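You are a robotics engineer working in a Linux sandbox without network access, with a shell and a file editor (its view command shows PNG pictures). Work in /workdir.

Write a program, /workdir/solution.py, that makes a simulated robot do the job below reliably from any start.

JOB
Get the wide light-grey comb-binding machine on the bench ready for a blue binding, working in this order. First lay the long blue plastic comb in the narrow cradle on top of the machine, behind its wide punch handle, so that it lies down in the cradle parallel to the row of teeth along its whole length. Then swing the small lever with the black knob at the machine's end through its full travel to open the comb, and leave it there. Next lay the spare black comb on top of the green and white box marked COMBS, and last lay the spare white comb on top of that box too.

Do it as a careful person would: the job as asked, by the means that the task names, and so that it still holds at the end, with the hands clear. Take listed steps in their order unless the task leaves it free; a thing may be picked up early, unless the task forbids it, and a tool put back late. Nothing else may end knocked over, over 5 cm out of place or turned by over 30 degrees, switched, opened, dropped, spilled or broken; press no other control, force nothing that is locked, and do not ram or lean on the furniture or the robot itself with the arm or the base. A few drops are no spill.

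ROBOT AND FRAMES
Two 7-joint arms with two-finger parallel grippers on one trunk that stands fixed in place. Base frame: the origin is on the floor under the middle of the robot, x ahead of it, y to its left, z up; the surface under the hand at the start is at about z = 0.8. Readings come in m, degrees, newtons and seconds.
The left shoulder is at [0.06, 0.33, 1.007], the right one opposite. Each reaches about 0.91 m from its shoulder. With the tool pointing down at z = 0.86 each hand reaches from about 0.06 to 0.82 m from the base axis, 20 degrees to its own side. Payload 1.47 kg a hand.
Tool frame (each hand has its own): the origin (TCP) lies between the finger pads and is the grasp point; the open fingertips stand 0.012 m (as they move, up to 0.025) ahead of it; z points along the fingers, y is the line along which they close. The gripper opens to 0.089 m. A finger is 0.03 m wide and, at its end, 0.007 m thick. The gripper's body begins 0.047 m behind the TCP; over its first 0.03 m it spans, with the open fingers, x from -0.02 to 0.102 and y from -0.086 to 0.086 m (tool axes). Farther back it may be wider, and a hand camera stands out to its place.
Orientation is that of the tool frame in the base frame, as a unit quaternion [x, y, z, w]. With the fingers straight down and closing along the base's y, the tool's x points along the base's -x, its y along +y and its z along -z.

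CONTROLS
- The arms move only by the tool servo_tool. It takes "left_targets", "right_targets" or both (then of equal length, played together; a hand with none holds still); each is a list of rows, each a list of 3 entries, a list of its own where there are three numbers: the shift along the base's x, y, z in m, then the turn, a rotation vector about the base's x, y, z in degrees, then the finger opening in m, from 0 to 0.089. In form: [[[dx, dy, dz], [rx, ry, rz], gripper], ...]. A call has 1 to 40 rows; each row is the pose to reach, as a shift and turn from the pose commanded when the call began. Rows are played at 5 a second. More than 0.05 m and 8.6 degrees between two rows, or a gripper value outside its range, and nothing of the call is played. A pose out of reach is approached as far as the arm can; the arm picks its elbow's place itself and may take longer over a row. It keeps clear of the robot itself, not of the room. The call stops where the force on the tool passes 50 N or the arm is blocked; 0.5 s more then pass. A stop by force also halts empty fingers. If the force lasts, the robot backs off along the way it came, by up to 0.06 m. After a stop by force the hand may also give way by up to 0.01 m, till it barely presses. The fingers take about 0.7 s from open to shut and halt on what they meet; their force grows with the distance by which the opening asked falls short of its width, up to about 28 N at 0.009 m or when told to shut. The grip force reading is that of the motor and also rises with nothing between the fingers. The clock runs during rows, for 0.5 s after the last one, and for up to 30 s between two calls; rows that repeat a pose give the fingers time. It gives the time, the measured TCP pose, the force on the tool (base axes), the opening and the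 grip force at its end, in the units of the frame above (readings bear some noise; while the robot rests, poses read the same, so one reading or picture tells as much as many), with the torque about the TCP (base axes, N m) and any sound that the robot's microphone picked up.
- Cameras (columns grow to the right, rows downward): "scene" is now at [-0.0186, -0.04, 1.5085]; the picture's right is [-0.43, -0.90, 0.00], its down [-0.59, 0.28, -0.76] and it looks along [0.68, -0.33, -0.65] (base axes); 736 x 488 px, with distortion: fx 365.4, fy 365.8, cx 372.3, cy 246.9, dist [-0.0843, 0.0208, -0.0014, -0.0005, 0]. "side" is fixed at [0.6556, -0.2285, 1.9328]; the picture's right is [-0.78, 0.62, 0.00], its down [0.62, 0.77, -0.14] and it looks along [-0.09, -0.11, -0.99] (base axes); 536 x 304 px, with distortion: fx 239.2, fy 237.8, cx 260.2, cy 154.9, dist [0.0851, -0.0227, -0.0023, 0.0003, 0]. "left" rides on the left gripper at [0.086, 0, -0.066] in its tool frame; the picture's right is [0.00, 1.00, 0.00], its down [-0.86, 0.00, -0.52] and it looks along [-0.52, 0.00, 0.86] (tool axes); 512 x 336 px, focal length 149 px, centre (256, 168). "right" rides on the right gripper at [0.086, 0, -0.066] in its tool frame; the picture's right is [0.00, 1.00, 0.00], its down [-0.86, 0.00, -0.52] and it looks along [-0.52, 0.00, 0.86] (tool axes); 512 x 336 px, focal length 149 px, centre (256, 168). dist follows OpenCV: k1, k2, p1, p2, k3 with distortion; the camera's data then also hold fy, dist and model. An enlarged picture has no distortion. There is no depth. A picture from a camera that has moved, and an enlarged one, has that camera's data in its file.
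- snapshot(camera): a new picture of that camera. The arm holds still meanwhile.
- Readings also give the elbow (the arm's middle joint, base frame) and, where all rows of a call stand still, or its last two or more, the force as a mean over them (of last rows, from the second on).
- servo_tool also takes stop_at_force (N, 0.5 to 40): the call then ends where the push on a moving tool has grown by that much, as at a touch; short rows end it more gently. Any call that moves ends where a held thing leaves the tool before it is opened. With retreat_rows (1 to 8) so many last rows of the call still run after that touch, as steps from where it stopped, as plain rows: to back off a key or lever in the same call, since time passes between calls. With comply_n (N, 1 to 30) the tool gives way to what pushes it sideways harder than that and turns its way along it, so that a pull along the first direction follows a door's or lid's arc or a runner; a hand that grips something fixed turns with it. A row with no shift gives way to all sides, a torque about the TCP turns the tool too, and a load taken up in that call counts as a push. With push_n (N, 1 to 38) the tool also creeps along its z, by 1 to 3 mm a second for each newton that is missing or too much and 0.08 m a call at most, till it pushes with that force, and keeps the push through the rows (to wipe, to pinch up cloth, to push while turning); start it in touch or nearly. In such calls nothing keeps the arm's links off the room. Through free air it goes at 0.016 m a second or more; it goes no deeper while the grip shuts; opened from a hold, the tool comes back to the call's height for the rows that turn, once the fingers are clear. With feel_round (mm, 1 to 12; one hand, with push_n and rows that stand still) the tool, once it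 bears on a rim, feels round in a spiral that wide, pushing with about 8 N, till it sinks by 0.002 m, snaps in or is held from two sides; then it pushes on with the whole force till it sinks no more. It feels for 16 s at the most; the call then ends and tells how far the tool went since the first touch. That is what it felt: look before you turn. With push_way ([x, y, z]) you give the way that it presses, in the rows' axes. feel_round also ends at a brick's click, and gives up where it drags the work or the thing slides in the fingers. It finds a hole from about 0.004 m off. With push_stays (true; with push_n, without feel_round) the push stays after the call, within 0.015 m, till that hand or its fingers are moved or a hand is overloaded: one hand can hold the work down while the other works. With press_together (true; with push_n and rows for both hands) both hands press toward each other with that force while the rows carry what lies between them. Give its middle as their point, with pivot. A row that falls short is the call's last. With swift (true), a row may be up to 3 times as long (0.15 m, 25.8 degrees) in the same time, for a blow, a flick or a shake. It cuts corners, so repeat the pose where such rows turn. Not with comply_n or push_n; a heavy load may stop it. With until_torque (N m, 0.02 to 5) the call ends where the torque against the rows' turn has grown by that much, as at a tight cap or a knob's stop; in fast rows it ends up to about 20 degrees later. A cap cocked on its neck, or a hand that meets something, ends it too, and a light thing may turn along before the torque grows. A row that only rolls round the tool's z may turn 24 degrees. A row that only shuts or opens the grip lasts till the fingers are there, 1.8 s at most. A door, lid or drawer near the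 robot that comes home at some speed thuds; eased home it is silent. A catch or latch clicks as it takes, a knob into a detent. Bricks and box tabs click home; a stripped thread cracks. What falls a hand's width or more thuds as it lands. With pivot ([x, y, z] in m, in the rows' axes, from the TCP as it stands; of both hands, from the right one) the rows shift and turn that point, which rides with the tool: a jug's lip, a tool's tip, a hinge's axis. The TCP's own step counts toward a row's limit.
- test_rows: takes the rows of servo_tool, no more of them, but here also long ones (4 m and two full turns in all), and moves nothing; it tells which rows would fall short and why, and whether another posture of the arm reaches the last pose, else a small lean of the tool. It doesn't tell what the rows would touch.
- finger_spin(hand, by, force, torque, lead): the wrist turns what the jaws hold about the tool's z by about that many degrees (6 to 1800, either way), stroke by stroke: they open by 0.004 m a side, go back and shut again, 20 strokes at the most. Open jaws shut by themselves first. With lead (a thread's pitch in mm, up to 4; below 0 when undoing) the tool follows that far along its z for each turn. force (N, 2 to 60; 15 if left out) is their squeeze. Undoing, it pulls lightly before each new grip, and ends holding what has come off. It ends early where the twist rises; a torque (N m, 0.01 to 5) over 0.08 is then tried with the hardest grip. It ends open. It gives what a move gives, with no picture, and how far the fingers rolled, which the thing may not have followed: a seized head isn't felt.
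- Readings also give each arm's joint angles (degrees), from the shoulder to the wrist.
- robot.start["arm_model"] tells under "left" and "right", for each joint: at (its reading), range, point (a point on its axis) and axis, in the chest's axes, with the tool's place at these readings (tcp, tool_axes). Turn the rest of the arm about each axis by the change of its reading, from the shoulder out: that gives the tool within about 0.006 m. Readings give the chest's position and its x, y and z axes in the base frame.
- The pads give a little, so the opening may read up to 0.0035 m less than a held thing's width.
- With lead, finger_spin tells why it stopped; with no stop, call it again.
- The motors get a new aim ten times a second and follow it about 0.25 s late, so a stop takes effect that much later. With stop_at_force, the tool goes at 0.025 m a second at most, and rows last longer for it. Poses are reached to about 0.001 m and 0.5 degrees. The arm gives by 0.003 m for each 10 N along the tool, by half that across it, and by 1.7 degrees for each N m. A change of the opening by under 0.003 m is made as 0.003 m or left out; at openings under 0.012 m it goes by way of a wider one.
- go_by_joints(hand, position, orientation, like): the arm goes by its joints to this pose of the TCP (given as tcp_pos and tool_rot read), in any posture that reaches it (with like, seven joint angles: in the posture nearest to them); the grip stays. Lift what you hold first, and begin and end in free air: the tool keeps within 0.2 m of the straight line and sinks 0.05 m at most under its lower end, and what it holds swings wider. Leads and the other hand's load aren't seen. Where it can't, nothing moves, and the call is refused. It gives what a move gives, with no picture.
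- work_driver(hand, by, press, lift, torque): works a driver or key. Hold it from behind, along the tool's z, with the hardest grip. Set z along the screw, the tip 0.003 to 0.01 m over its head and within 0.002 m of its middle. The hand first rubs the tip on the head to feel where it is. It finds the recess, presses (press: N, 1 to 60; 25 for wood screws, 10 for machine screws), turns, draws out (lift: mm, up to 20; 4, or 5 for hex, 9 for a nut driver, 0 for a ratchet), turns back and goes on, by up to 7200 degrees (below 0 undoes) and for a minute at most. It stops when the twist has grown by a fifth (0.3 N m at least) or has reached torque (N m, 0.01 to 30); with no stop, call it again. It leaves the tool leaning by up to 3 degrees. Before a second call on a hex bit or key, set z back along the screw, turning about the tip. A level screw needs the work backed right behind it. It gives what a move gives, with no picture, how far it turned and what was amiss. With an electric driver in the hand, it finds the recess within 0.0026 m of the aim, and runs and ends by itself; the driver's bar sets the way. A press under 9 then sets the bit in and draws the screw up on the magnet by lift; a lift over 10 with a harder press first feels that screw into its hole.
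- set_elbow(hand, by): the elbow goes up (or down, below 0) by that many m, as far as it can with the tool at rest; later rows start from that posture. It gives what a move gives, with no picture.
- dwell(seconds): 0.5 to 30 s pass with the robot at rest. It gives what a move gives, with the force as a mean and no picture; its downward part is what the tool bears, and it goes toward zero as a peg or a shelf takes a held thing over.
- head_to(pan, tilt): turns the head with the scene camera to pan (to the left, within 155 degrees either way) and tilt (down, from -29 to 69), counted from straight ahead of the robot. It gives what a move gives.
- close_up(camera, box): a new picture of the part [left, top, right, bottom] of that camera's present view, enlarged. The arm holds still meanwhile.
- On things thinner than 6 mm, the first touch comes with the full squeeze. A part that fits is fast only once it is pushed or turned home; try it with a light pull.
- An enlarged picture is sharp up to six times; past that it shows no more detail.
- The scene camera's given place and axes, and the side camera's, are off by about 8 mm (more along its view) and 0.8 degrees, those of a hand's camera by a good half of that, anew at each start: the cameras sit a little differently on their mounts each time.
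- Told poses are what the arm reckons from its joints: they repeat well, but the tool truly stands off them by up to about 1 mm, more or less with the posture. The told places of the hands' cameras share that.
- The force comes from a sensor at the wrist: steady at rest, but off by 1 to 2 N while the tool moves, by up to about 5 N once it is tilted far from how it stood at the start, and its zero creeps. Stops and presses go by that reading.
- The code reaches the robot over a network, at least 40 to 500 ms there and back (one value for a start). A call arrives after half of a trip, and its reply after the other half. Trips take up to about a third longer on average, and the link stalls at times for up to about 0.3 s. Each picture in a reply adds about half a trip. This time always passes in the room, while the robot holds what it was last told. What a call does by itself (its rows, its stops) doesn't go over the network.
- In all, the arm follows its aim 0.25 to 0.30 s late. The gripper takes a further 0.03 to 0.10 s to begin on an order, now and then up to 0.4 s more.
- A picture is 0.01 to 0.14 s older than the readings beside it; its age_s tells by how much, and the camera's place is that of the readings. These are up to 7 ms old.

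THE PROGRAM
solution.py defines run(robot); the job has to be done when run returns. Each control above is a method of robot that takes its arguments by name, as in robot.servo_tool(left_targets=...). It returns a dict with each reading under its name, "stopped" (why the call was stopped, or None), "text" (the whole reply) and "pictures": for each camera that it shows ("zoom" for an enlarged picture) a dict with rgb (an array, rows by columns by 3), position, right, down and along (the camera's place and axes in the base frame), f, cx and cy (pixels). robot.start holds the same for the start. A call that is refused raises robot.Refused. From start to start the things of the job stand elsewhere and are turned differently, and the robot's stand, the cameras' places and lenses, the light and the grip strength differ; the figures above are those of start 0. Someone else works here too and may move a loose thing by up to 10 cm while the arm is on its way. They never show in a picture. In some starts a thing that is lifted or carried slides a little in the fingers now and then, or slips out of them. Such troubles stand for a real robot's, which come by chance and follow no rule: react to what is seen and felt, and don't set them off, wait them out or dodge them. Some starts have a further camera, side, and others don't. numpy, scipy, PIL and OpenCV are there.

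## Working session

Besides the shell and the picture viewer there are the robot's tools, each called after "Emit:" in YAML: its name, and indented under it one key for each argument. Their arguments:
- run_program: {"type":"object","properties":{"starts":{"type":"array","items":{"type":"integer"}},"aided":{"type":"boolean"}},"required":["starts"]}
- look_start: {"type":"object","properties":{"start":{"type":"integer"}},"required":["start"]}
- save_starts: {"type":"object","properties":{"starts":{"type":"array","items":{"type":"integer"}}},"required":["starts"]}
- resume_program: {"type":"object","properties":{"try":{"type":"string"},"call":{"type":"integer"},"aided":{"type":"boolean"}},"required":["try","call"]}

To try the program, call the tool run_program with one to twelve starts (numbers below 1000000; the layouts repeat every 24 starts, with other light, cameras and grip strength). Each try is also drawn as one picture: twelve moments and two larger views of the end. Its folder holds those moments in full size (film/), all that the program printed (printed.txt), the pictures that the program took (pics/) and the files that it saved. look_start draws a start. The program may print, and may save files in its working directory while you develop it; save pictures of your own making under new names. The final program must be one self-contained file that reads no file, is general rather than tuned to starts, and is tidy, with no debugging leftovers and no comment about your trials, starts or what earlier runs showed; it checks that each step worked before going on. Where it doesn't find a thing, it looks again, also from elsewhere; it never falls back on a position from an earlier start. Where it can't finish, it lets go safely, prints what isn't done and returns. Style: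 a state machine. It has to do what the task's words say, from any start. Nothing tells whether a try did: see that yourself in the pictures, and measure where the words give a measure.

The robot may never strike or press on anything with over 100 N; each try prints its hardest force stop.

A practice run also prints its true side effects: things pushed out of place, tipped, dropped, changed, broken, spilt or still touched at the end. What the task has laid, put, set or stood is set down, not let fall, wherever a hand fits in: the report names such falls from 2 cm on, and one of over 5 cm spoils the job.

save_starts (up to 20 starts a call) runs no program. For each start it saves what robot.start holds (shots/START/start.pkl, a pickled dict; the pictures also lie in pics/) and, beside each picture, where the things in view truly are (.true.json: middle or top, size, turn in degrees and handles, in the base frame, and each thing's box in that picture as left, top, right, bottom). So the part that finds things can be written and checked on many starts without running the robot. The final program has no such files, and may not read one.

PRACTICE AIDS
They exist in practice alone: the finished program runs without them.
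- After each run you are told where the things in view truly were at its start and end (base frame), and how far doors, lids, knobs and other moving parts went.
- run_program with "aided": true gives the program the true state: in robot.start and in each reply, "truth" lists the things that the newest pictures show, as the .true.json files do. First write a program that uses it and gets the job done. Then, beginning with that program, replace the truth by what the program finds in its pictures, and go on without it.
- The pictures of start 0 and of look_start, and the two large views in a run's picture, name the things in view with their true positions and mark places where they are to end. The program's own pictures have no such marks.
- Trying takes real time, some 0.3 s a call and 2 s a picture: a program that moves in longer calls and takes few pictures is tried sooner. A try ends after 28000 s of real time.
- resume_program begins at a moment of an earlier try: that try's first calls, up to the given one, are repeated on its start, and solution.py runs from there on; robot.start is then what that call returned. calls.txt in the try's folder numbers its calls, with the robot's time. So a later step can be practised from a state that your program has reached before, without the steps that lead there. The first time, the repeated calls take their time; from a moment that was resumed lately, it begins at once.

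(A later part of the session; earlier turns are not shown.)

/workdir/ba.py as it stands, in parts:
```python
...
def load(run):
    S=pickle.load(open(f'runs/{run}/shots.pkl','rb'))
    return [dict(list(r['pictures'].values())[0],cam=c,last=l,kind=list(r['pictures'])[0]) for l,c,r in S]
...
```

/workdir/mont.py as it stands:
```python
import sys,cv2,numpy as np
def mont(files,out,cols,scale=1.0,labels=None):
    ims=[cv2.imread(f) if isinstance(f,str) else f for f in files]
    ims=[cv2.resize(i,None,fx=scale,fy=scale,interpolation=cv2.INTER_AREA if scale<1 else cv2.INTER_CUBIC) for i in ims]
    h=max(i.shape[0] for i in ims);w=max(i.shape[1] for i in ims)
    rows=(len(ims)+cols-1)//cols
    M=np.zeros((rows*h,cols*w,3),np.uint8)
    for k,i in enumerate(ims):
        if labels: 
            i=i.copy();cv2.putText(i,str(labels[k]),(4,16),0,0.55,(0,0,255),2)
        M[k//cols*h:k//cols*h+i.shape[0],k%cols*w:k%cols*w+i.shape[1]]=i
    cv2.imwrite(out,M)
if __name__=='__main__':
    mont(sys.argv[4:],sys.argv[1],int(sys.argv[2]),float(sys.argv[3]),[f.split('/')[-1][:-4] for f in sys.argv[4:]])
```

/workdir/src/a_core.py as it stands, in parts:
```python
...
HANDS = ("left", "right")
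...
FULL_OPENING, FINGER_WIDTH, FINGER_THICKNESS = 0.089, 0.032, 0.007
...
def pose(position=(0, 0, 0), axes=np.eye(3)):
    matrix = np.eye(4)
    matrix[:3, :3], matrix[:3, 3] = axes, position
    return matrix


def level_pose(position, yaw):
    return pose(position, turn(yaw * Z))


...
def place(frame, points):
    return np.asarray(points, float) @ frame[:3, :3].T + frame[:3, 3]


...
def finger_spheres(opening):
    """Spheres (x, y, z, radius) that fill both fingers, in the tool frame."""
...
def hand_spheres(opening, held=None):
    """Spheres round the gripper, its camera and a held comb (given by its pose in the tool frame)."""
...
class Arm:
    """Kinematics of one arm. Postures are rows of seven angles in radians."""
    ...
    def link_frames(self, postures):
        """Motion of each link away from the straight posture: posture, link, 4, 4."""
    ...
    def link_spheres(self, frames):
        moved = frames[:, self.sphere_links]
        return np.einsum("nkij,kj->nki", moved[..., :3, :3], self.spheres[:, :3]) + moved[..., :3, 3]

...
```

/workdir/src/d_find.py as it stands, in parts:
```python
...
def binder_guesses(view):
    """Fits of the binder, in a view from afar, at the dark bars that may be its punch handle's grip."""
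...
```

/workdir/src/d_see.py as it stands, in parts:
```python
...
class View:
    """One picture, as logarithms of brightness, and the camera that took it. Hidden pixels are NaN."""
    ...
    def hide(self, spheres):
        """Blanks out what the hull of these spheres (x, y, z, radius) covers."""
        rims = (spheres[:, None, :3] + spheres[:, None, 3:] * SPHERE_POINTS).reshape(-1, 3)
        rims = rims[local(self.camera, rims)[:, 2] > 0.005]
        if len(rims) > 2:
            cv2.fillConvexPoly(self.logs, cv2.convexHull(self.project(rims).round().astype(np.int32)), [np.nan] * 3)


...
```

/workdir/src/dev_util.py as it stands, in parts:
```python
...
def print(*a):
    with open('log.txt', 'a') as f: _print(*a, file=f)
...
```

```bash
cd /workdir && cat src/d_see.py src/d_find.py
```

```text
# ---------------------------------------------------------------- pictures

class View:
    """One picture, as logarithms of brightness, and the camera that took it. Hidden pixels are NaN."""

    def __init__(self, picture, mount=np.eye(4)):
        axes = np.column_stack([picture[name] for name in ("right", "down", "along")])
        self.camera = pose(picture["position"], Rotation.from_matrix(axes).as_matrix()) @ mount
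        self.focal = np.array([picture["f"], picture.get("fy", picture["f"])])
        self.centre = np.array([picture["cx"], picture["cy"]]) - 0.5
        self.lens = picture.get("dist")
        self.logs = np.log(np.asarray(picture["rgb"], np.float32) + 15)

    def project(self, points):
        seen = local(self.camera, points)
        flat = np.clip(seen[..., :2] / np.maximum(seen[..., 2:], 1e-3), -20, 20)
        if self.lens is not None:
            k1, k2, p1, p2 = self.lens[:4]
            square = np.minimum(np.sum(flat ** 2, -1, keepdims=True), 2.5)
            flat = flat * (1 + k1 * square + k2 * square ** 2 + 2 * (flat @ [p2, p1])[..., None]) + square * [p2, p1]
        return flat * self.focal + self.centre

    def sample(self, points):
        """Log colours at points in space."""
        pixels = self.project(points).astype(np.float32).reshape(-1, np.shape(points)[-2], 2)
        return cv2.remap(self.logs, pixels, None, cv2.INTER_LINEAR, borderValue=[np.nan] * 3).reshape(np.shape(points))

    def pixel_size(self, points):
        """Rough width, at points in space, of a pixel."""
        return np.linalg.norm(points - self.camera[:3, 3], axis=-1) / self.focal[0]

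    def hide(self, spheres):
        """Blanks out what the hull of these spheres (x, y, z, radius) covers."""
        rims = (spheres[:, None, :3] + spheres[:, None, 3:] * SPHERE_POINTS).reshape(-1, 3)
        rims = rims[local(self.camera, rims)[:, 2] > 0.005]
        if len(rims) > 2:
            cv2.fillConvexPoly(self.logs, cv2.convexHull(self.project(rims).round().astype(np.int32)), [np.nan] * 3)


SPHERE_POINTS = unit([point for point in itertools.product((-1, 0, 1), repeat=3) if any(point)])


def seen_mean(values, axis, least=0.6):
    """Mean of what is not hidden, or NaN where less than this share is seen."""
    seen = np.isfinite(values)
    share = seen.mean(axis)
    return np.where(share >= least, np.where(seen, values, 0).mean(axis) / np.maximum(share, 1e-6), np.nan)


# ---------------------------------------------------------------- fitting line models to pictures

STEP, DARK_INSIDE, DARK_BAR, BRIGHT_BAR = range(4)
Fit = collections.namedtuple("Fit", "frame support seen")


class Outline:
    """Straight features of a thing, in its own frame, cut into short pieces.

    A feature is (kind, one end, other end, detail); the detail is a bar's radius or a point on the dark side.
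    """

    def __init__(self, features, piece):
        rows = []
        for kind, first, last, detail in features:
            cuts = np.linspace(first, last, int(np.linalg.norm(np.subtract(last, first)) / piece) + 2)
            rows += [(kind, a, b, detail if kind >= DARK_BAR else 0.0, detail if kind == DARK_INSIDE else a)
                     for a, b in zip(cuts, cuts[1:])]
        self.kinds, self.firsts, self.lasts, self.radii, self.insides = map(np.array, zip(*rows))

    def measure(self, view, frame, reach):
        """For each piece: its middle, its normal, how far along that it is seen, and how plainly (NaN if hidden)."""
        firsts, lasts = place(frame, self.firsts), place(frame, self.lasts)
        middles = (firsts + lasts) / 2
        normals = unit(np.cross(lasts - firsts, middles - view.camera[:3, 3]))
        normals *= np.where(np.sum(normals * (place(frame, self.insides) - middles), 1) > 1e-6, -1, 1)[:, None]
        blur = np.maximum(view.pixel_size(middles), reach / 8)[:, None]
        offsets = np.linspace(-1, 1, 41) * np.maximum(reach, 2 * blur)
        spine = np.linspace(firsts, lasts, 12, axis=1)

        def profile(shift):
            return seen_mean(view.sample(spine[:, None] + ((offsets + shift)[..., None] * normals[:, None])[:, :, None]), 2)

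        def rise(at):
            return (profile(at + blur / 2) + profile(at + 1.5 * blur) - profile(at - blur / 2) - profile(at - 1.5 * blur)) / 2

        outer, inner = rise(self.radii[:, None]), rise(-self.radii[:, None])
        dark = (outer - inner).mean(2) / 2
        response = np.choose(self.kinds[:, None], [np.sqrt(np.mean(outer ** 2, 2)), outer.mean(2), dark, -dark])
        hidden = np.isnan(response[:, 12:29]).any(1)
        response = np.nan_to_num(response)
        peak = np.argmax(response[:, 1:-1] * np.exp(-np.linspace(-1, 1, 39) ** 2), 1) + 1
        rows = np.arange(len(peak))
        before, top, after = (response[rows, peak + step] for step in (-1, 0, 1))
        fine = np.clip((after - before) / np.maximum(2 * (2 * top - before - after), 1e-6), -2, 2)
        plain = np.clip(top - np.quantile(response, 0.25, axis=1).clip(0), 0, None)
        return middles, normals, offsets[rows, peak] + fine * (offsets[:, 1] - offsets[:, 0]), np.where(hidden, np.nan, plain)

    def fit(self, view, frame, reaches, freedom, pivot=None):
        """Moves the frame onto the picture. The freedom is its likely error: three shifts, then three turns."""
        pivot = frame if pivot is None else pivot
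        motion, start = np.zeros(6), frame
        for reach in reaches:
            middles, normals, offsets, plain = self.measure(view, frame, reach)
            seen = np.isfinite(plain)
            trust = np.where(seen, plain ** 2 / (plain ** 2 + 0.04 ** 2), 0)
            normals_at = normals @ pivot[:3, :3]
            rates = np.hstack([normals_at, np.cross(local(pivot, middles), normals_at)]) * freedom
            wanted = offsets + rates @ motion
            for spread in (reach, reach / 2, reach / 4, reach / 6, reach / 6):
                spread = np.maximum(spread, view.pixel_size(middles))
                weights = trust / (spread ** 2 + (wanted - rates @ motion) ** 2)
                motion = np.linalg.solve((rates.T * weights) @ rates + np.eye(6), (rates.T * weights) @ wanted)
            step = motion * freedom
            frame = pivot @ pose(step[:3], turn(step[3:])) @ np.linalg.inv(pivot) @ start
        agree = np.abs(wanted - rates @ motion) < np.maximum(reach / 3, 1.5 * view.pixel_size(middles))
        return Fit(frame, np.sum(trust * agree) / max(seen.sum(), 1), seen.mean())


# ---------------------------------------------------------------- finding things

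def finger_outline(opening):
    tip, features = fingertip(opening), []
    for side in (1, -1):
        face = opening / 2 + 0.00025
        edges = [((0.016, face + 0.003, tip - 0.0008), (0.016, face + 0.006, tip - 0.0008)),
                 ((0.016, face + 0.0066, tip - 0.002), (0.016, face + 0.0066, tip - 0.009)),
                 ((0.011, face, tip + 0.0005), (-0.011, face, tip + 0.0005)),
                 ((-0.0145, face, tip - 0.006), (-0.0145, face, tip - 0.033))]
        features += [(DARK_INSIDE, *np.multiply([*edge, (0, face + 0.004, tip - 0.02)], [1, side, 1])) for edge in edges]
    return Outline(features, 0.006)


def crosswise(kind, depth, height, half_length, radius=0.0):
    return kind, (depth, -half_length, height), (depth, half_length, height), radius


BINDER_OUTLINE = Outline([
    crosswise(STEP, 0.03, 0.071, 0.165), crosswise(STEP, -0.1395, 0.071, 0.165), crosswise(STEP, -0.261, 0.0175, 0.17),
    crosswise(BRIGHT_BAR, 0.0101, 0.088, 0.14, 0.0015), crosswise(BRIGHT_BAR, -0.0101, 0.093, 0.14, 0.0015),
    crosswise(BRIGHT_BAR, -0.075, 0.092, 0.15, 0.004), (DARK_BAR, *PUNCH_GRIP, 0.009),
    *[(STEP, (-0.13, side, 0.071), (0.02, side, 0.071), 0) for side in (0.1795, -0.1795)],
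    *[(STEP, (-0.25, side, 0.0175), (-0.16, side, 0.0175), 0) for side in (0.18, -0.18)]], 0.04)
BOX_CORNERS = BOX_SIZE / 2 * [(1, 1, 1), (-1, 1, 1), (-1, -1, 1), (1, -1, 1), (1, 1, 1)]
BOX_OUTLINE = Outline([(STEP, a, b, 0) for a, b in zip(BOX_CORNERS, BOX_CORNERS[1:])], 0.03)


def box_filter(image, rows, columns):
    """Local means, NaN wherever the window holds a hidden pixel."""
    return cv2.sepFilter2D(image, -1, np.full(columns, 1 / columns), np.full(rows, 1 / rows))


def over_flanks(strips, distance):
    """By how much each row exceeds the higher of the rows this far off on its two sides."""
    return strips - np.fmax(np.roll(strips, distance, -2), np.roll(strips, -distance, -2))


def scan(view, shade, middle, radius, step, yaws, rate, count):
    """The likeliest frames of a pattern in the level plane through a point.

    shade turns log colours into one value; rate scores an image of these that has the pattern's x to its right.
    """
    half = int(radius / step)
    ticks = np.arange(-half, half + 1) * step
    grid = np.stack(np.broadcast_arrays(ticks, ticks[:, None], 0), -1)
    image, peaks = shade(view.sample(middle + grid)).astype(np.float32), []
    for yaw in yaws:
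        rotation = cv2.getRotationMatrix2D((half, half), np.degrees(yaw), 1)
        scores = rate(cv2.warpAffine(image, rotation, image.shape, borderValue=np.nan)).astype(np.float32)
        tops = np.argwhere((scores > 0) & (scores == cv2.dilate(scores, np.ones((9, 25)))))
        peaks += [(scores[row, column], level_pose(middle + turn(yaw * Z) @ grid[row, column], yaw))
                  for row, column in tops[np.argsort(-scores[tuple(tops.T)])[:count]]]
    frames = []
    for _, frame in sorted(peaks, key=lambda peak: -peak[0]):
        if len(frames) < count and all(apart(frame, other) > 0.03 for other in frames):
            frames.append(frame)
    return frames


def binder_guesses(view):
    """Fits of the binder, in a view from afar, at the dark bars that may be its punch handle's grip."""
    def rate(image):
        ridge = np.nan_to_num(np.clip(over_flanks(box_filter(image, 3, 3), 4), 0, 0.7), nan=0.2)
        return 2 * box_filter(ridge, 1, 41) * 41 / 61 - box_filter(ridge, 1, 61) - 0.2

    grip = PUNCH_GRIP.mean(0)
    bars = scan(view, lambda logs: -logs.mean(-1), (BENCH_Z + grip[2]) * Z, 1.15, 0.005, np.radians(range(0, 180, 4)), rate, 6)
    frames = [bar @ level_pose((0, 0, 0), side * np.pi / 2) @ pose(-grip) for bar in bars for side in (1, -1)]
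    return [BINDER_OUTLINE.fit(view, frame, (0.03, 0.015, 0.008), [0.02, 0.02, 0.008, 0.01, 0.01, 0.05], frame @ pose(grip))
            for frame in frames]


def upright(frame, height):
    """A frame set level at this height."""
    return level_pose((*frame[:2, 3], height), yaw_of(frame))


def fit_binder(view, binder, reaches, freedom):
    fit = BINDER_OUTLINE.fit(view, binder, reaches, freedom, binder @ pose(DECK_Z * Z))
    return fit._replace(frame=upright(fit.frame @ pose(DECK_Z * Z), BENCH_Z))


def greenness(logs):
    return np.clip((logs[..., 1] - np.maximum(logs[..., 0], logs[..., 2]) - 0.1) / 0.25, 0, 1)


def find_box(view, middle, radius):
    """The box, by the green field on its top, which has a white band along one side; or None."""
    step = 0.004
    x, y = np.meshgrid(np.arange(-41, 42) * step, np.arange(-20, 21) * step)
    beyond = np.max([np.abs(x) - BOX_SIZE[0] / 2, y - BOX_SIZE[1] / 2, -0.036 - y], 0)
    field, rim = (beyond < 0) & ((beyond > -0.016) | (np.abs(x) > 0.095)), (beyond > 0) & (beyond < 0.018)
    pattern = (field / field.sum() - rim / rim.sum()).astype(np.float32)

    def rate(image):
        return cv2.filter2D(np.nan_to_num(image - 0.5), -1, pattern, borderType=cv2.BORDER_CONSTANT)

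    top = np.array([*middle[:2], BENCH_Z + BOX_SIZE[2]])
    for frame in scan(view, greenness, top, radius + 0.17, step, np.radians(range(0, 360, 3)), rate, 2):
        fit = BOX_OUTLINE.fit(view, frame @ pose(-BOX_SIZE[2] / 2 * Z), (0.01, 0.005), [0.005, 0.005, 0.001, 0, 0, 0.03])
        box = upright(fit.frame, BENCH_Z + BOX_SIZE[2] / 2)
        green = greenness(view.sample(place(box, np.stack(np.broadcast_arrays(x, y, BOX_SIZE[2] / 2), -1))))
        DBG.append((fit.support, fit.seen, seen_mean(green[field], 0, 0.3), seen_mean(green[rim], 0, 0.3)))
        if fit.support > 0.6 and seen_mean(green[field], 0, 0.3) - seen_mean(green[rim], 0, 0.3) > 0.55:
            return box
    return None


# For each comb: the mix of log colours in which its rings stand out, the least by which it stands out
# from its two sides in that mix, and how much its rings count beside that.
Shade = collections.namedtuple("Shade", "mix least rings")
SHADES = {"blue": Shade((-1, 0, 1), 0.3, 0.35), "black": Shade((0, 0, -1), 0.25, 0.5), "white": Shade((1, 0, 0), -0.7, 1)}
RING_STEPS = 6
COMB_STEP = RING_PITCH / RING_STEPS
COMB_STEPS = 2 * round(COMB_LENGTH / COMB_STEP / 2) + 1
RING_WAVE = np.exp(2j * np.pi * (np.arange(COMB_STEPS) - COMB_STEPS // 2) / RING_STEPS)
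LYING_HEIGHTS = BENCH_Z + COMB_RADIUS + np.array([0, 0.01, TRAY_Z, 0.033, 0.046, BOX_SIZE[2], 0.068, DECK_Z, 0.084, RAIL_Z])


def comb_gate(strips, shade):
    """How far each place in rows of strips has the comb's colour, from 0 to 1."""
    return np.clip((over_flanks(box_filter(strips, 1, RING_STEPS), 5) - shade.least) / 0.25, 0, 1)


def comb_likeness(image, shade):
    """How much each pixel looks like a part of a comb that runs along the rows, from 0 to 1."""
    strips = box_filter(image, 3, 1)
    wave = RING_WAVE[:2 * RING_STEPS] / RING_STEPS
    swing = np.hypot(*(cv2.filter2D(strips, -1, part[None]) for part in (wave.real, wave.imag)))
    swing -= np.fmin(np.roll(swing, 5, 0), np.roll(swing, -5, 0))
    return comb_gate(strips, shade) * (1 - shade.rings + shade.rings * np.clip(swing, 0, None) / (np.abs(swing) + 0.05))


def comb_strip(view, comb, shade, length, width):
    """The comb's surroundings in its shade, as the camera faces them: rows across it, columns along it."""
    side = unit(np.cross(comb[:3, 3] - view.camera[:3, 3], comb[:3, 0]))
    along, across = (np.arange(-count, count + 1) * COMB_STEP for count in (length, width))
    points = comb[:3, 3] + along[:, None] * comb[:3, 0] + across[:, None, None] * side
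    return (view.sample(points) @ shade.mix).astype(np.float32), points


def align_comb(view, comb, shade):
    """Shifts and turns a level comb's axis onto the middle of what looks like a comb beside it."""
    for _ in range(2):
        image, points = comb_strip(view, comb, shade, COMB_STEPS // 2, 12)
        likeness, columns = np.nan_to_num(comb_likeness(image, shade)), np.arange(COMB_STEPS)
        ends = np.array(list(itertools.product(np.arange(8, 16.1, 0.25), repeat=2)))
        rows = np.linspace(ends[:, 0], ends[:, 1], COMB_STEPS, axis=1)
        smooth = ndimage.gaussian_filter1d(likeness, 1.0, axis=0)
        scores = ndimage.map_coordinates(smooth, [rows, np.broadcast_to(columns, rows.shape)], order=2).mean(1)
        first, last = ends[np.argmax(scores - 1e-4 * np.sum((ends - 12) ** 2, 1))] - 12
        side = points[13, 0] - points[12, 0]
        seen = on_plane(view, np.array([points[12, 0] + first * side, points[12, -1] + last * side]), comb[2, 3])
        comb = lying_pose(seen.mean(0), seen[1] - seen[0])
    return comb


def on_plane(view, points, heights):
    """Where the camera's rays through points reach these heights."""
    rays = points - view.camera[:3, 3]
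    return view.camera[:3, 3] + rays * ((heights - view.camera[2, 3]) / rays[:, 2])[:, None]


def slide_comb(view, comb, shade, reach):
    """For shifts of a comb along its axis: (shifts, how well it fits, how much of it shows, how clear its rings are)."""
    margin = round(reach / COMB_STEP)
    image, points = comb_strip(view, comb, shade, COMB_STEPS // 2 + margin, 6)
    strips = box_filter(image, 3, 1)
    gate = comb_gate(strips, shade)[6]
    ripple = np.tanh((strips - box_filter(strips, 1, RING_STEPS + 1))[6] / 0.06) * gate / 0.6
    facing_share = np.sqrt(1 - (unit(points[6] - view.camera[:3, 3]) @ comb[:3, 0]) ** 2)
    weights = np.where(np.isfinite(ripple), facing_share, 0)
    shown, coloured, rings = (np.correlate(weights * np.nan_to_num(values), pattern, "valid") / COMB_STEPS for values, pattern
                              in ((1, np.ones(COMB_STEPS)), (gate, np.ones(COMB_STEPS)), (ripple, RING_WAVE)))
    phase = np.angle(rings)
    rings = np.abs(rings) * (0.8 + 0.2 * np.cos(phase))
    fits = (1 - shade.rings) * coloured + shade.rings * rings - 0.4 * shown
    return np.arange(-margin, margin + 1) * COMB_STEP, fits, shown, rings


def find_comb(view, colour, middle, radius, bench):
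    """The comb of this colour within about a radius of a point, or None."""
    shade = SHADES[colour]

    def rate(image):
        return box_filter(np.nan_to_num(comb_likeness(image, shade) - 0.3), 1, COMB_STEPS)

    found = []
    for line in scan(view, lambda logs: logs @ shade.mix, middle, radius + 0.16, COMB_STEP, np.radians(range(0, 180, 2)), rate, 3):
        ends = comb_points(align_comb(view, line, shade))
        for heights in itertools.product(LYING_HEIGHTS, repeat=2):
            first, last = on_plane(view, ends, np.array(heights))
            comb = lying_pose((first + last) / 2, last - first)
            shifts, fits, shown, rings = slide_comb(view, comb, shade, 0.07)
            best = np.argmax(fits - 0.02 * np.abs(shifts))
            comb = comb @ pose(shifts[best] * X)
            found.append((fits[best] - bench.oddness(comb), fits[best], shown[best], rings[best], comb))
    if not found:
        return None
    _, fit, shown, rings, comb = max(found, key=lambda entry: entry[0])
    DBG.append((fit, shown, rings / max(shown, 0.01)))
    return comb if fit > 0.1 and rings > 0.25 * shown else None


DBG = []
```

```bash
cd /workdir && cat src/dev_util.py src/dev_truth.py dv.py mk_aided.sh lg.sh
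```

```text
import pickle, time
_print = print
def print(*a):
    with open('log.txt', 'a') as f: _print(*a, file=f)
np.set_printoptions(precision=4, suppress=True, linewidth=160)
_call = Rig.call
def _logged(self, control, **a):
    try:
        s = _call(self, control, **a)
    except self.robot.Refused as e:
        print('REFUSED', control, e); raise
    h = a.get('hand') or next((k[:-8] for k in a if k.endswith('_targets')), None)
    if h:
        r = self.readings
        extra = [l for l in r['text'].split('\n') if 'leant' in l or 'sound' in l or 'heard' in l or 'microphone' in l]
        dq = np.abs(np.array(a['like']) - r[h + '_joint angles']).max().round(1) if 'like' in a else ''
        print('  .', r['t'], control[:5], h[0], r[h + '_tcp_pos'], 'F', r[h + '_contact_force'], 'w', r[h + '_grip_width'], dq, (s or '')[:130], *extra)
    return s
Rig.call = _logged


import pickle
from scipy.optimize import linear_sum_assignment
class Eyes:
    def __init__(self, rig, bench):
        self.rig, self.bench, self.robot = rig, bench, rig.robot
        self.true = {}; self.log = []; self.job = None
        self.absorb(self.robot.start['truth'])
    def absorb(self, truth):
        T = self.true; seen = set(); combs = []
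        for t in truth:
            if t['name'] == 'comb cradle': new = {'binder': level_pose([*t['top'][:2], 0.8], np.radians(t['yaw'] + 90))}
            elif t['name'] == 'comb box': new = {'box': level_pose(t['centre'], np.radians(t['yaw']))}
            elif t['name'] == 'comb opening lever': new = {'lever': np.radians(t['now'])}
            else: new = {}
            T.update(new); seen |= set(new)
            if t['name'] == 'binding comb' and not any(c['centre'] == t['centre'] for c in combs): combs.append(t)
        if 'blue' not in T:
            B = T['binder']
            T.update(blue=B @ lying_pose([-0.32, 0, 0.006], Y), black=B @ lying_pose([-0.13, 0.24, 0.006], X), white=B @ lying_pose([-0.13, 0.28, 0.006], X))
        cols = ['blue', 'black', 'white']; j = self.job
        pred = [(self.rig.tool(j.hand) @ j.held)[:3, 3] if j and j.held is not None and j.step == c else T[c][:3, 3] for c in cols]
        if combs:
            C = np.array([[np.linalg.norm(p - t['centre']) ** 0.5 for t in combs] for p in pred])
            for i, k in zip(*linear_sum_assignment(C)):
                t = combs[k]; y = np.radians(t['yaw']); old = T[cols[i]]
                T[cols[i]] = lying_pose(t['centre'], [np.cos(y), np.sin(y), 0]); T[cols[i] + '_raw'] = t; seen.add(cols[i])
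                if np.linalg.norm(pred[i] - t['centre']) > 0.002 or t['tilt']: print('   T', cols[i], 'off', np.round((t['centre'] - pred[i]) * 1000), t['centre'], t['yaw'], t['tilt'], t['foot_top_z'])
        return seen
    def look(self, hand, points, tag=''):
        r = self.robot.snapshot(camera=hand); p = r['pictures'][hand]
        d = np.asarray(points) - p['position']; z = np.maximum(d @ p['along'], 0.02)
        uv = np.clip(np.c_[256 + 149 * d @ p['right'] / z, 168 + 149 * d @ p['down'] / z], 0, [512, 336])
        lo, hi = uv.min(0), uv.max(0); half = np.array([256, 168]) * np.clip(((hi - lo + 24) / [512, 336]).max(), 0.25, 1)
        mid = np.clip((lo + hi) / 2, half, [512, 336] - half)
        pics = [p]; seen = self.absorb(r['truth'])
        if half[0] < 230: pics.append(self.robot.close_up(camera=hand, box=[int(v) for v in np.r_[mid - half, mid + half].round()])['pictures']['zoom'])
        j = self.job
        fing = self.robot.close_up(camera=hand, box=[146, 160, 366, 304])['pictures']['zoom'] if tag in ('binder', 'wide', 'hover') else None
        self.log.append(dict(hand=hand, tag=tag, step=j.step, held=j.held, pics=pics, fing=fing, true=dict(self.true), seen=seen, opening=dict(self.rig.opening),
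                             readings={k: v for k, v in self.rig.readings.items() if k not in ('pictures', 'truth', 'text')}))
        print(' look', tag, hand, 'zoom', round(256 / half[0], 1), sorted(seen))
        return seen
    def save(self):
        pickle.dump(dict(log=self.log, start=self.robot.start), open('looks.pkl', 'wb'))
    def rough_binder(self): return self.true['binder']
    def binder(self, view): return self.true['binder']
    def lever(self, view): return self.true['lever'] if 'lever' in view else None
    def box(self, view): return self.true['box'] if 'box' in view else None
    def comb(self, view, colour): return self.true[colour] if colour in view else None
    def held(self, view, colour, hand, held):
        if colour not in view: return held
        tool = self.rig.tool(hand)
        return np.linalg.inv(tool) @ facing(self.true[colour], tool @ held)

def run(robot):
    job = Job(robot); job.eyes.job = job
    try:
        job.work()
    finally:
        job.eyes.save(); _print(sorted(job.done), {k: v for k, v in job.tries.items() if v > 1 and k[1] != 'choose'})
import pickle,glob,sys,time
from mont import mont
for f in ('a_core','b_plan','c_rig','d_see','d_find'): exec(open(f'src/{f}.py').read())
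np.set_printoptions(precision=2,suppress=True,linewidth=170)
def L(run): return pickle.load(open(f'runs/{run}/looks.pkl','rb'))
RUNS=[f'012_start{s}' for s in (1,2,4,5,7,12,13,14,17,18)]
def tool_of(d,h=None):
    h=h or d['hand'];r=d['readings'];return pose(r[h+'_tcp_pos'],Rotation.from_quat(r[h+'_tool_rot']).as_matrix())
def show(view,pic,outline,frame,reach=None,sc=2):
    im=cv2.resize(np.ascontiguousarray(pic['rgb'][...,::-1]),None,fx=sc,fy=sc,interpolation=cv2.INTER_CUBIC)
    P=lambda p:tuple(int(v) for v in np.round(((view.project(p)+0.5)*sc-0.5)*16))
    for a,b in zip(place(frame,outline.firsts),place(frame,outline.lasts)):
        cv2.line(im,P(a+(b-a)*0.25),P(a+(b-a)*0.75),(0,0,255),1,cv2.LINE_AA,4)
    if reach:
        m,n,o,p=outline.measure(view,frame,reach)
        for a,b,c,d in zip(m,n,o,p):
            if np.isfinite(d): cv2.circle(im,P(a+b*c),32,(0,255,0) if d>0.04 else (255,0,255),-1,cv2.LINE_AA,4)
    return im
def finger_feats(w):
    t=fingertip(w);F=[]
    for s in (1,-1):
        y=s*w/2;ins=(0,y+s*0.004,t-0.02)
        F+=[(DARK_INSIDE,(0.016,y+s*0.0025,t),(0.016,y+s*0.006,t),ins),(DARK_INSIDE,(0.012,y,t-0.001),(-0.012,y,t-0.001),ins),(DARK_INSIDE,(-0.015,y,t-0.005),(-0.015,y,t-0.034),ins),
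            (DARK_INSIDE,(0.016,y+s*0.007,t-0.002),(0.016,y+s*0.007,t-0.009),ins)]
    return F
def calib(d,F=None):
    v=View(d['fing']);w=d['readings'][d['hand']+'_grip_width'];O=Outline(F or finger_feats(w),0.01);T=tool_of(d)
    f=O.fit(v,T,[0.012,0.006,0.003,0.0015,0.001],np.array([.005]*3+[.005]*3),v.camera)
    return np.linalg.inv(v.camera)@T@np.linalg.inv(f.frame)@v.camera,f
def mv(m): return np.r_[m[:3,3]*1000,np.degrees(turn_between(np.eye(3),m[:3,:3]))]
BF=[(STEP,(0.027,-0.165,0.075),(0.027,0.165,0.075),0),(STEP,(-0.137,-0.165,0.075),(-0.137,0.165,0.075),0),
    *[(STEP,(-0.128,s*0.176,0.075),(0.018,s*0.176,0.075),0) for s in (1,-1)],
    (STEP,(-0.26,-0.17,0.02),(-0.26,0.17,0.02),0),*[(STEP,(-0.25,s*0.18,0.02),(-0.16,s*0.18,0.02),0) for s in (1,-1)],
    (BRIGHT_BAR,(0.0095,-0.14,0.085),(0.0095,0.14,0.085),0.0015),(BRIGHT_BAR,(-0.0095,-0.14,0.09),(-0.0095,0.14,0.09),0.0015),
    (BRIGHT_BAR,(-0.075,-0.15,0.091),(-0.075,0.15,0.091),0.004),(DARK_BAR,(-0.192,-0.095,0.258),(-0.192,0.095,0.258),0.009)]
def hide_hand(v,d):
    T=tool_of(d);w=d['readings'][d['hand']+'_grip_width'];fs=finger_spheres(w);n=len(fs)//2
    parts=[fs[:n],fs[n:],np.array([(x,y,-0.062,0.018) for x in (-0.02,0.02) for y in (-0.05,0.05)])]
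    if d['held'] is not None: parts.append(np.c_[comb_points(d['held'],9),np.full(9,0.009)])
    for p in parts: v.hide(np.c_[place(T,p[:,:3]),p[:,3]+0.001])
    return v
def rectv(v,frame,xr,yr,res):
    xs,ys=np.meshgrid(np.arange(*xr,res),np.arange(*yr,res)[::-1])
    return np.nan_to_num(np.exp(v.sample(place(frame,np.stack([xs,ys,0*xs],-1))))-15).clip(0,255).astype(np.uint8)[...,::-1].copy()
MOUNTS=pickle.load(open('mounts.pkl','rb'))
def mount_of(d):
    v=View(d['fing']);T=tool_of(d)
    f=finger_outline(d['readings'][d['hand']+'_grip_width']).fit(v,T,[0.01,0.006,0.003,0.0015,0.001],np.array([.004]*6),v.camera)
    return np.linalg.inv(v.camera)@T@np.linalg.inv(f.frame)@v.camera
def looks(runs=RUNS):
    for run in runs:
        M={}
        for i,d in enumerate(L(run)['log']):
            h=d['hand']
            if h not in M and d.get('fing') is not None: M[h]=mount_of(d)
            if h in M:
                b=Bench();b.binder=d['true']['binder'];b.box=d['true'].get('box')
                yield run,i,d,hide_hand(View(d['pics'][-1],M[h]),d),b
def perr(f,t):
    f=facing(f,t);e=local(t,f[:3,3])*1000
    return np.r_[e,np.degrees(np.arcsin(f[:3,0]@t[:3,1])),np.degrees(np.arcsin(f[2,0]))]
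cat src/a_core.py src/b_plan.py src/c_rig.py src/dev_util.py src/e_job.py src/dev_truth.py > solution.py && python3 -c "import solution"
# brief log: states, truth offsets, stops
grep -v '^  \. .*[0-9 ]$' runs/$1/log.txt | grep -v '^ look\|STATE choose\|force on the tool changed' | cut -c1-${2:-150}
```

```bash
cd /workdir && cat mont.py t_bind.py && ls shots/0 shots/0/pics && python3 -c "
import pickle,json,glob
s=pickle.load(open('shots/0/start.pkl','rb'));print(s.keys());print({k:{a:(b if a!='rgb' else b.shape) for a,b in v.items()} for k,v in s['pictures'].items()})
print(open(glob.glob('shots/0/pics/*scene.true.json')[0]).read()[:1500])
"
```

```text
import sys,cv2,numpy as np
def mont(files,out,cols,scale=1.0,labels=None):
    ims=[cv2.imread(f) if isinstance(f,str) else f for f in files]
    ims=[cv2.resize(i,None,fx=scale,fy=scale,interpolation=cv2.INTER_AREA if scale<1 else cv2.INTER_CUBIC) for i in ims]
    h=max(i.shape[0] for i in ims);w=max(i.shape[1] for i in ims)
    rows=(len(ims)+cols-1)//cols
    M=np.zeros((rows*h,cols*w,3),np.uint8)
    for k,i in enumerate(ims):
        if labels: 
            i=i.copy();cv2.putText(i,str(labels[k]),(4,16),0,0.55,(0,0,255),2)
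        M[k//cols*h:k//cols*h+i.shape[0],k%cols*w:k%cols*w+i.shape[1]]=i
    cv2.imwrite(out,M)
if __name__=='__main__':
    mont(sys.argv[4:],sys.argv[1],int(sys.argv[2]),float(sys.argv[3]),[f.split('/')[-1][:-4] for f in sys.argv[4:]])
from dv import *
rng=np.random.default_rng(0)
for run,i,d,v,b in looks():
    B=b.binder
    if d['tag']=='binder':
        g=B@level_pose([*rng.normal(0,0.012,2),0],rng.normal(0,0.03))
        f=fit_binder(v,g,(0.03,0.015,0.008,0.004,0.003),[0.02,0.02,0.001,0.003,0.003,0.05]);print(run,i,'over',perr(f.frame,B),round(f.support,2),round(f.seen,2))
    if d['tag'] in('target',) and d['step']=='blue':
        g=B@level_pose([*rng.normal(0,0.0015,2),0],rng.normal(0,0.003))
        f=fit_binder(v,g,(0.005,0.003,0.002),[0.002,0.001,0.0007,0.002,0.002,0.003]);print(run,i,'   hover',perr(f.frame,B),round(f.support,2),round(f.seen,2))
shots/0:
pics
start.pkl

shots/0/pics:
000_left.json
000_left.png
000_left.true.json
000_right.json
000_right.png
000_right.true.json
000_scene.json
000_scene.png
000_scene.true.json
000_side.json
000_side.png
000_side.true.json
dict_keys(['stopped', 'text', 't', 'left_tcp_pos', 'left_tool_rot', 'left_contact_force', 'left_torque', 'left_grip_width', 'left_grip_force', 'left_joint angles', 'left_elbow', 'right_tcp_pos', 'right_tool_rot', 'right_contact_force', 'right_torque', 'right_grip_width', 'right_grip_force', 'right_joint angles', 'right_elbow', 'chest position', 'chest axes', 'head pan, tilt', 'pictures', 'arm_model'])
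{'scene': {'position': array([-0.0186, -0.04  ,  1.5085]), 'right': array([-0.4321, -0.9018,  0.    ]), 'down': array([-0.5877,  0.2816, -0.7585]), 'along': array([ 0.684 , -0.3277, -0.6517]), 'f': 365.4, 'cx': 372.3, 'cy': 246.9, 'fy': 365.8, 'dist': array([-0.0843,  0.0208, -0.0014, -0.0005,  0.    ]), 'model': 'radial', 'age_s': 0.032, 'rgb': (488, 736, 3)}, 'right': {'position': array([ 0.1986, -0.4363,  1.2564]), 'right': array([-0.0022,  1.    , -0.0011]), 'down': array([0.8581, 0.0023, 0.5135]), 'along': array([ 5.135e-01,  2.000e-04, -8.581e-01]), 'f': 148.9, 'cx': 256.0, 'cy': 168.0, 'age_s': 0.029, 'rgb': (336, 512, 3)}, 'left': {'position': array([ 0.23  , -0.0486,  1.2336]), 'right': array([-0.0022,  1.    , -0.0034]), 'down': array([0.8559, 0.0037, 0.5171]), 'along': array([ 0.5171, -0.0018, -0.8559]), 'f': 148.9, 'cx': 256.0, 'cy': 168.0, 'age_s': 0.038, 'rgb': (336, 512, 3)}, 'side': {'position': array([ 0.6556, -0.2285,  1.9328]), 'right': array([-0.7817,  0.6237,  0.    ]), 'down': array([ 0.6177,  0.7742, -0.1378]), 'along': array([-0.086 , -0.1077, -0.9905]), 'f': 239.2, 'cx': 260.2, 'cy': 154.9, 'fy': 237.8, 'dist': array([ 0.0851, -0.0227, -0.0023,  0.0003,  0.    ]), 'model': 'radial', 'age_s': 0.034, 'rgb': (304, 536, 3)}}
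{"time_s": 0.0, "things": [{"name": "binding comb", "centre": [0.375, -0.375, 0.806], "size": [0.276, 0.012, 0.012], "yaw": 45.0, "tilt": 0, "foot_top_z": [0.8, 0.812], "box": [378, 312, 495, 351]}, {"name": "comb cradle", "top": [0.601, -0.601, 0.875], "size": [0.29, 0.016], "yaw": -135.0}, {"name": "comb opening lever", "centre": [0.461, -0.727, 0.928], "handles": [[0.461, -0.727, 0.948]], "moves": "turns", "axis": [-0.71, -0.71, 0.0], "pivot": [0.461, -0.727, 0.85], "now": 0.0, "shut_open": [0.0, 70.0]}, {"name": "binding comb", "centre": [0.679, -0.339, 0.806], "size": [0.276, 0.012, 0.012], "yaw": -45.0, "tilt": 0, "foot_top_z": [0.8, 0.812], "box": [346, 227, 384, 291]}, {"name": "comb box", "centre": [0.731, -0.077, 0.83], "size": [0.29, 0.12, 0.06], "yaw": -144.0, "tilt": 0, "foot_top_z": [0.8, 0.86], "box": [242, 257, 326, 308]}, {"name": "binding comb", "centre": [0.707, -0.311, 0.806], "size": [0.276, 0.012, 0.012], "yaw": -45.0, "tilt": 0, "foot_top_z": [0.8, 0.812], "box": [332, 224, 371, 288]}, {"name": "comb binder lever", "centre": [0.489, -0.488, 1.011], "handles": [[0.465, -0.465, 1.058]], "moves": "turns", "axis": [-0.71, -0.71, 0.0], "pivot": [0.548, -0.548, 0.891], "now": -0.0, "shut_open": [0.0, 55.0], "box": [387, 196, 523, 255]}]}
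```

```bash
cd /workdir && cat > t_start.py <<'EOF'
from dv import *
import json
def start_truth(s):
    for f in glob.glob(f'shots/{s}/pics/*.true.json'):
        for t in json.load(open(f))['things']:
            if t['name']=='comb cradle': return level_pose([*t['top'][:2],0.8],np.radians(t['yaw']+90))
def hide_arms(v,S):
    for h in HANDS:
        arm=Arm(S,h);q=np.radians(S[h+'_joint angles']);fr=arm.link_frames(q);c=arm.link_spheres(fr)[0]
        for l in range(7):
            m=arm.sphere_links==l
            if m.any(): v.hide(np.c_[c[m],arm.spheres[m,3]])
        T=fr[0,6]@arm.tool;sp=hand_spheres(FULL_OPENING)
        v.hide(np.c_[place(T,sp[:,:3]),sp[:,3]+0.005])
    return v
def hide_own(v,S,h):
    T=pose(S[h+'_tcp_pos'],Rotation.from_quat(S[h+'_tool_rot']).as_matrix());fs=finger_spheres(FULL_OPENING);n=len(fs)//2
    for p in [fs[:n],fs[n:],np.array([(x,y,-0.062,0.018) for x in (-0.02,0.02) for y in (-0.05,0.05)])]: v.hide(np.c_[place(T,p[:,:3]),p[:,3]+0.001])
    return v
if __name__=='__main__':
  for s in range(24):
    S=pickle.load(open(f'shots/{s}/start.pkl','rb'));B=start_truth(s);out=[];t0=time.time()
    for c,p in S['pictures'].items():
        v=View(p)
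        if c in HANDS: hide_own(v,S,c)
        else: hide_arms(v,S)
        fs=binder_guesses(v)
        good=[f for f in fs if np.linalg.norm(f.frame[:2,3]-B[:2,3])<0.06 and f.frame[:3,0]@B[:3,0]>0.98]
        bad=[f for f in fs if not any(f is g for g in good)]
        b=lambda l:max([(f.support*f.seen,f.support,f.seen) for f in l],default=(0,0,0))
        out.append('%s %.2f/%.2f (%.2f/%.2f)'%(c[:2],*b(good)[1:],*b(bad)[1:]))
    print(s,' | '.join(out),round(time.time()-t0,1))
EOF
python3 t_start.py
```

```text
0 sc 0.88/0.68 (0.62/0.89) | ri 0.83/0.92 (0.50/0.89) | le 0.00/0.00 (0.49/0.87) | si 0.82/1.00 (0.61/1.00) 18.4
1 sc 0.76/0.97 (0.41/0.94) | ri 0.76/0.85 (0.49/0.97) | le 0.81/0.92 (0.57/0.87) | si 0.78/1.00 (0.52/0.70) 18.3
2 sc 0.42/1.00 (0.33/1.00) | ri 0.75/0.94 (0.55/0.90) | le 0.84/0.83 (0.56/0.99) | si 0.94/1.00 (0.81/1.00) 17.6
3 sc 0.85/0.99 (0.58/0.99) | ri 0.77/0.77 (0.68/1.00) | le 0.88/0.94 (0.62/0.97) | si 0.87/1.00 (0.55/0.99) 18.9
4 sc 0.74/1.00 (0.43/1.00) | ri 0.00/0.00 (0.71/0.80) | le 0.63/0.94 (0.49/0.76) | si 0.93/0.97 (0.41/0.89) 18.3
5 sc 0.82/1.00 (0.40/1.00) | ri 0.82/1.00 (0.55/0.97) | le 0.74/1.00 (0.64/1.00) | si 0.00/0.00 (0.59/0.44) 18.6
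6 sc 0.76/0.96 (0.44/0.99) | ri 0.86/0.89 (0.51/0.99) | le 0.92/0.93 (0.55/0.87) | si 0.90/1.00 (0.49/1.00) 18.2
7 sc 0.80/0.93 (0.52/0.96) | ri 0.81/0.77 (0.52/0.93) | le 0.79/0.94 (0.48/0.90) | si 0.81/1.00 (0.53/1.00) 17.1
8 sc 0.78/1.00 (0.53/0.93) | ri 0.91/0.85 (0.48/0.89) | le 0.81/0.92 (0.56/1.00) | si 0.96/1.00 (0.63/0.86) 18.3
9 sc 0.80/0.86 (0.47/1.00) | ri 0.00/0.00 (0.61/1.00) | le 0.80/0.96 (0.64/0.92) | si 0.93/1.00 (0.55/0.90) 17.0
10 sc 0.69/1.00 (0.44/1.00) | ri 0.69/1.00 (0.63/0.90) | le 0.75/1.00 (0.40/1.00) | si 0.00/0.00 (0.46/0.97) 17.0
11 sc 0.74/1.00 (0.44/0.94) | ri 0.71/0.86 (0.57/0.90) | le 0.78/0.90 (0.50/0.89) | si 0.85/1.00 (0.38/1.00) 17.8
12 sc 0.77/1.00 (0.42/1.00) | ri 0.79/0.94 (0.64/0.85) | le 0.81/0.77 (0.48/1.00) | si 0.75/1.00 (0.74/0.65) 16.7
13 sc 0.81/0.92 (0.60/0.87) | ri 0.92/1.00 (0.46/1.00) | le 0.83/0.96 (0.53/0.96) | si 0.92/1.00 (0.62/0.97) 18.6
14 sc 0.75/0.99 (0.59/1.00) | ri 0.80/0.87 (0.78/0.89) | le 0.80/1.00 (0.74/0.92) | si 0.85/1.00 (0.57/1.00) 19.0
15 sc 0.00/0.00 (0.61/1.00) | ri 0.84/1.00 (0.56/0.76) | le 0.00/0.00 (0.51/0.75) | si 0.95/1.00 (0.77/1.00) 17.8
16 sc 0.70/0.90 (0.63/0.80) | ri 0.70/0.94 (0.45/1.00) | le 0.77/1.00 (0.49/0.90) | si 0.89/0.89 (0.35/0.93) 17.8
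17 sc 0.71/1.00 (0.45/1.00) | ri 0.72/0.97 (0.56/0.97) | le 0.75/1.00 (0.45/0.94) | si 0.84/0.93 (0.53/1.00) 18.7
18 sc 0.00/0.00 (0.51/0.77) | ri 0.00/0.00 (0.66/0.94) | le 0.00/0.00 (0.49/0.72) | si 0.88/1.00 (0.65/1.00) 17.2
19 sc 0.62/1.00 (0.49/1.00) | ri 0.93/0.89 (0.53/0.99) | le 0.00/0.00 (0.60/0.94) | si 0.95/1.00 (0.46/0.96) 18.4
20 sc 0.87/1.00 (0.40/0.99) | ri 0.79/0.94 (0.60/0.90) | le 0.75/0.85 (0.52/0.99) | si 0.95/0.76 (0.62/0.63) 17.6
21 sc 0.59/1.00 (0.44/0.94) | ri 0.76/0.96 (0.50/0.96) | le 0.95/0.87 (0.57/0.99) | si 0.94/0.99 (0.43/0.99) 18.0
22 sc 0.73/0.93 (0.49/0.93) | ri 0.59/0.90 (0.65/0.89) | le 0.53/0.96 (0.59/1.00) | si 0.90/0.97 (0.54/0.94) 18.3
23 sc 0.75/1.00 (0.50/1.00) | ri 0.89/0.82 (0.82/0.77) | le 0.92/0.89 (0.56/0.90) | si 0.91/1.00 (0.54/0.85) 19.0
```

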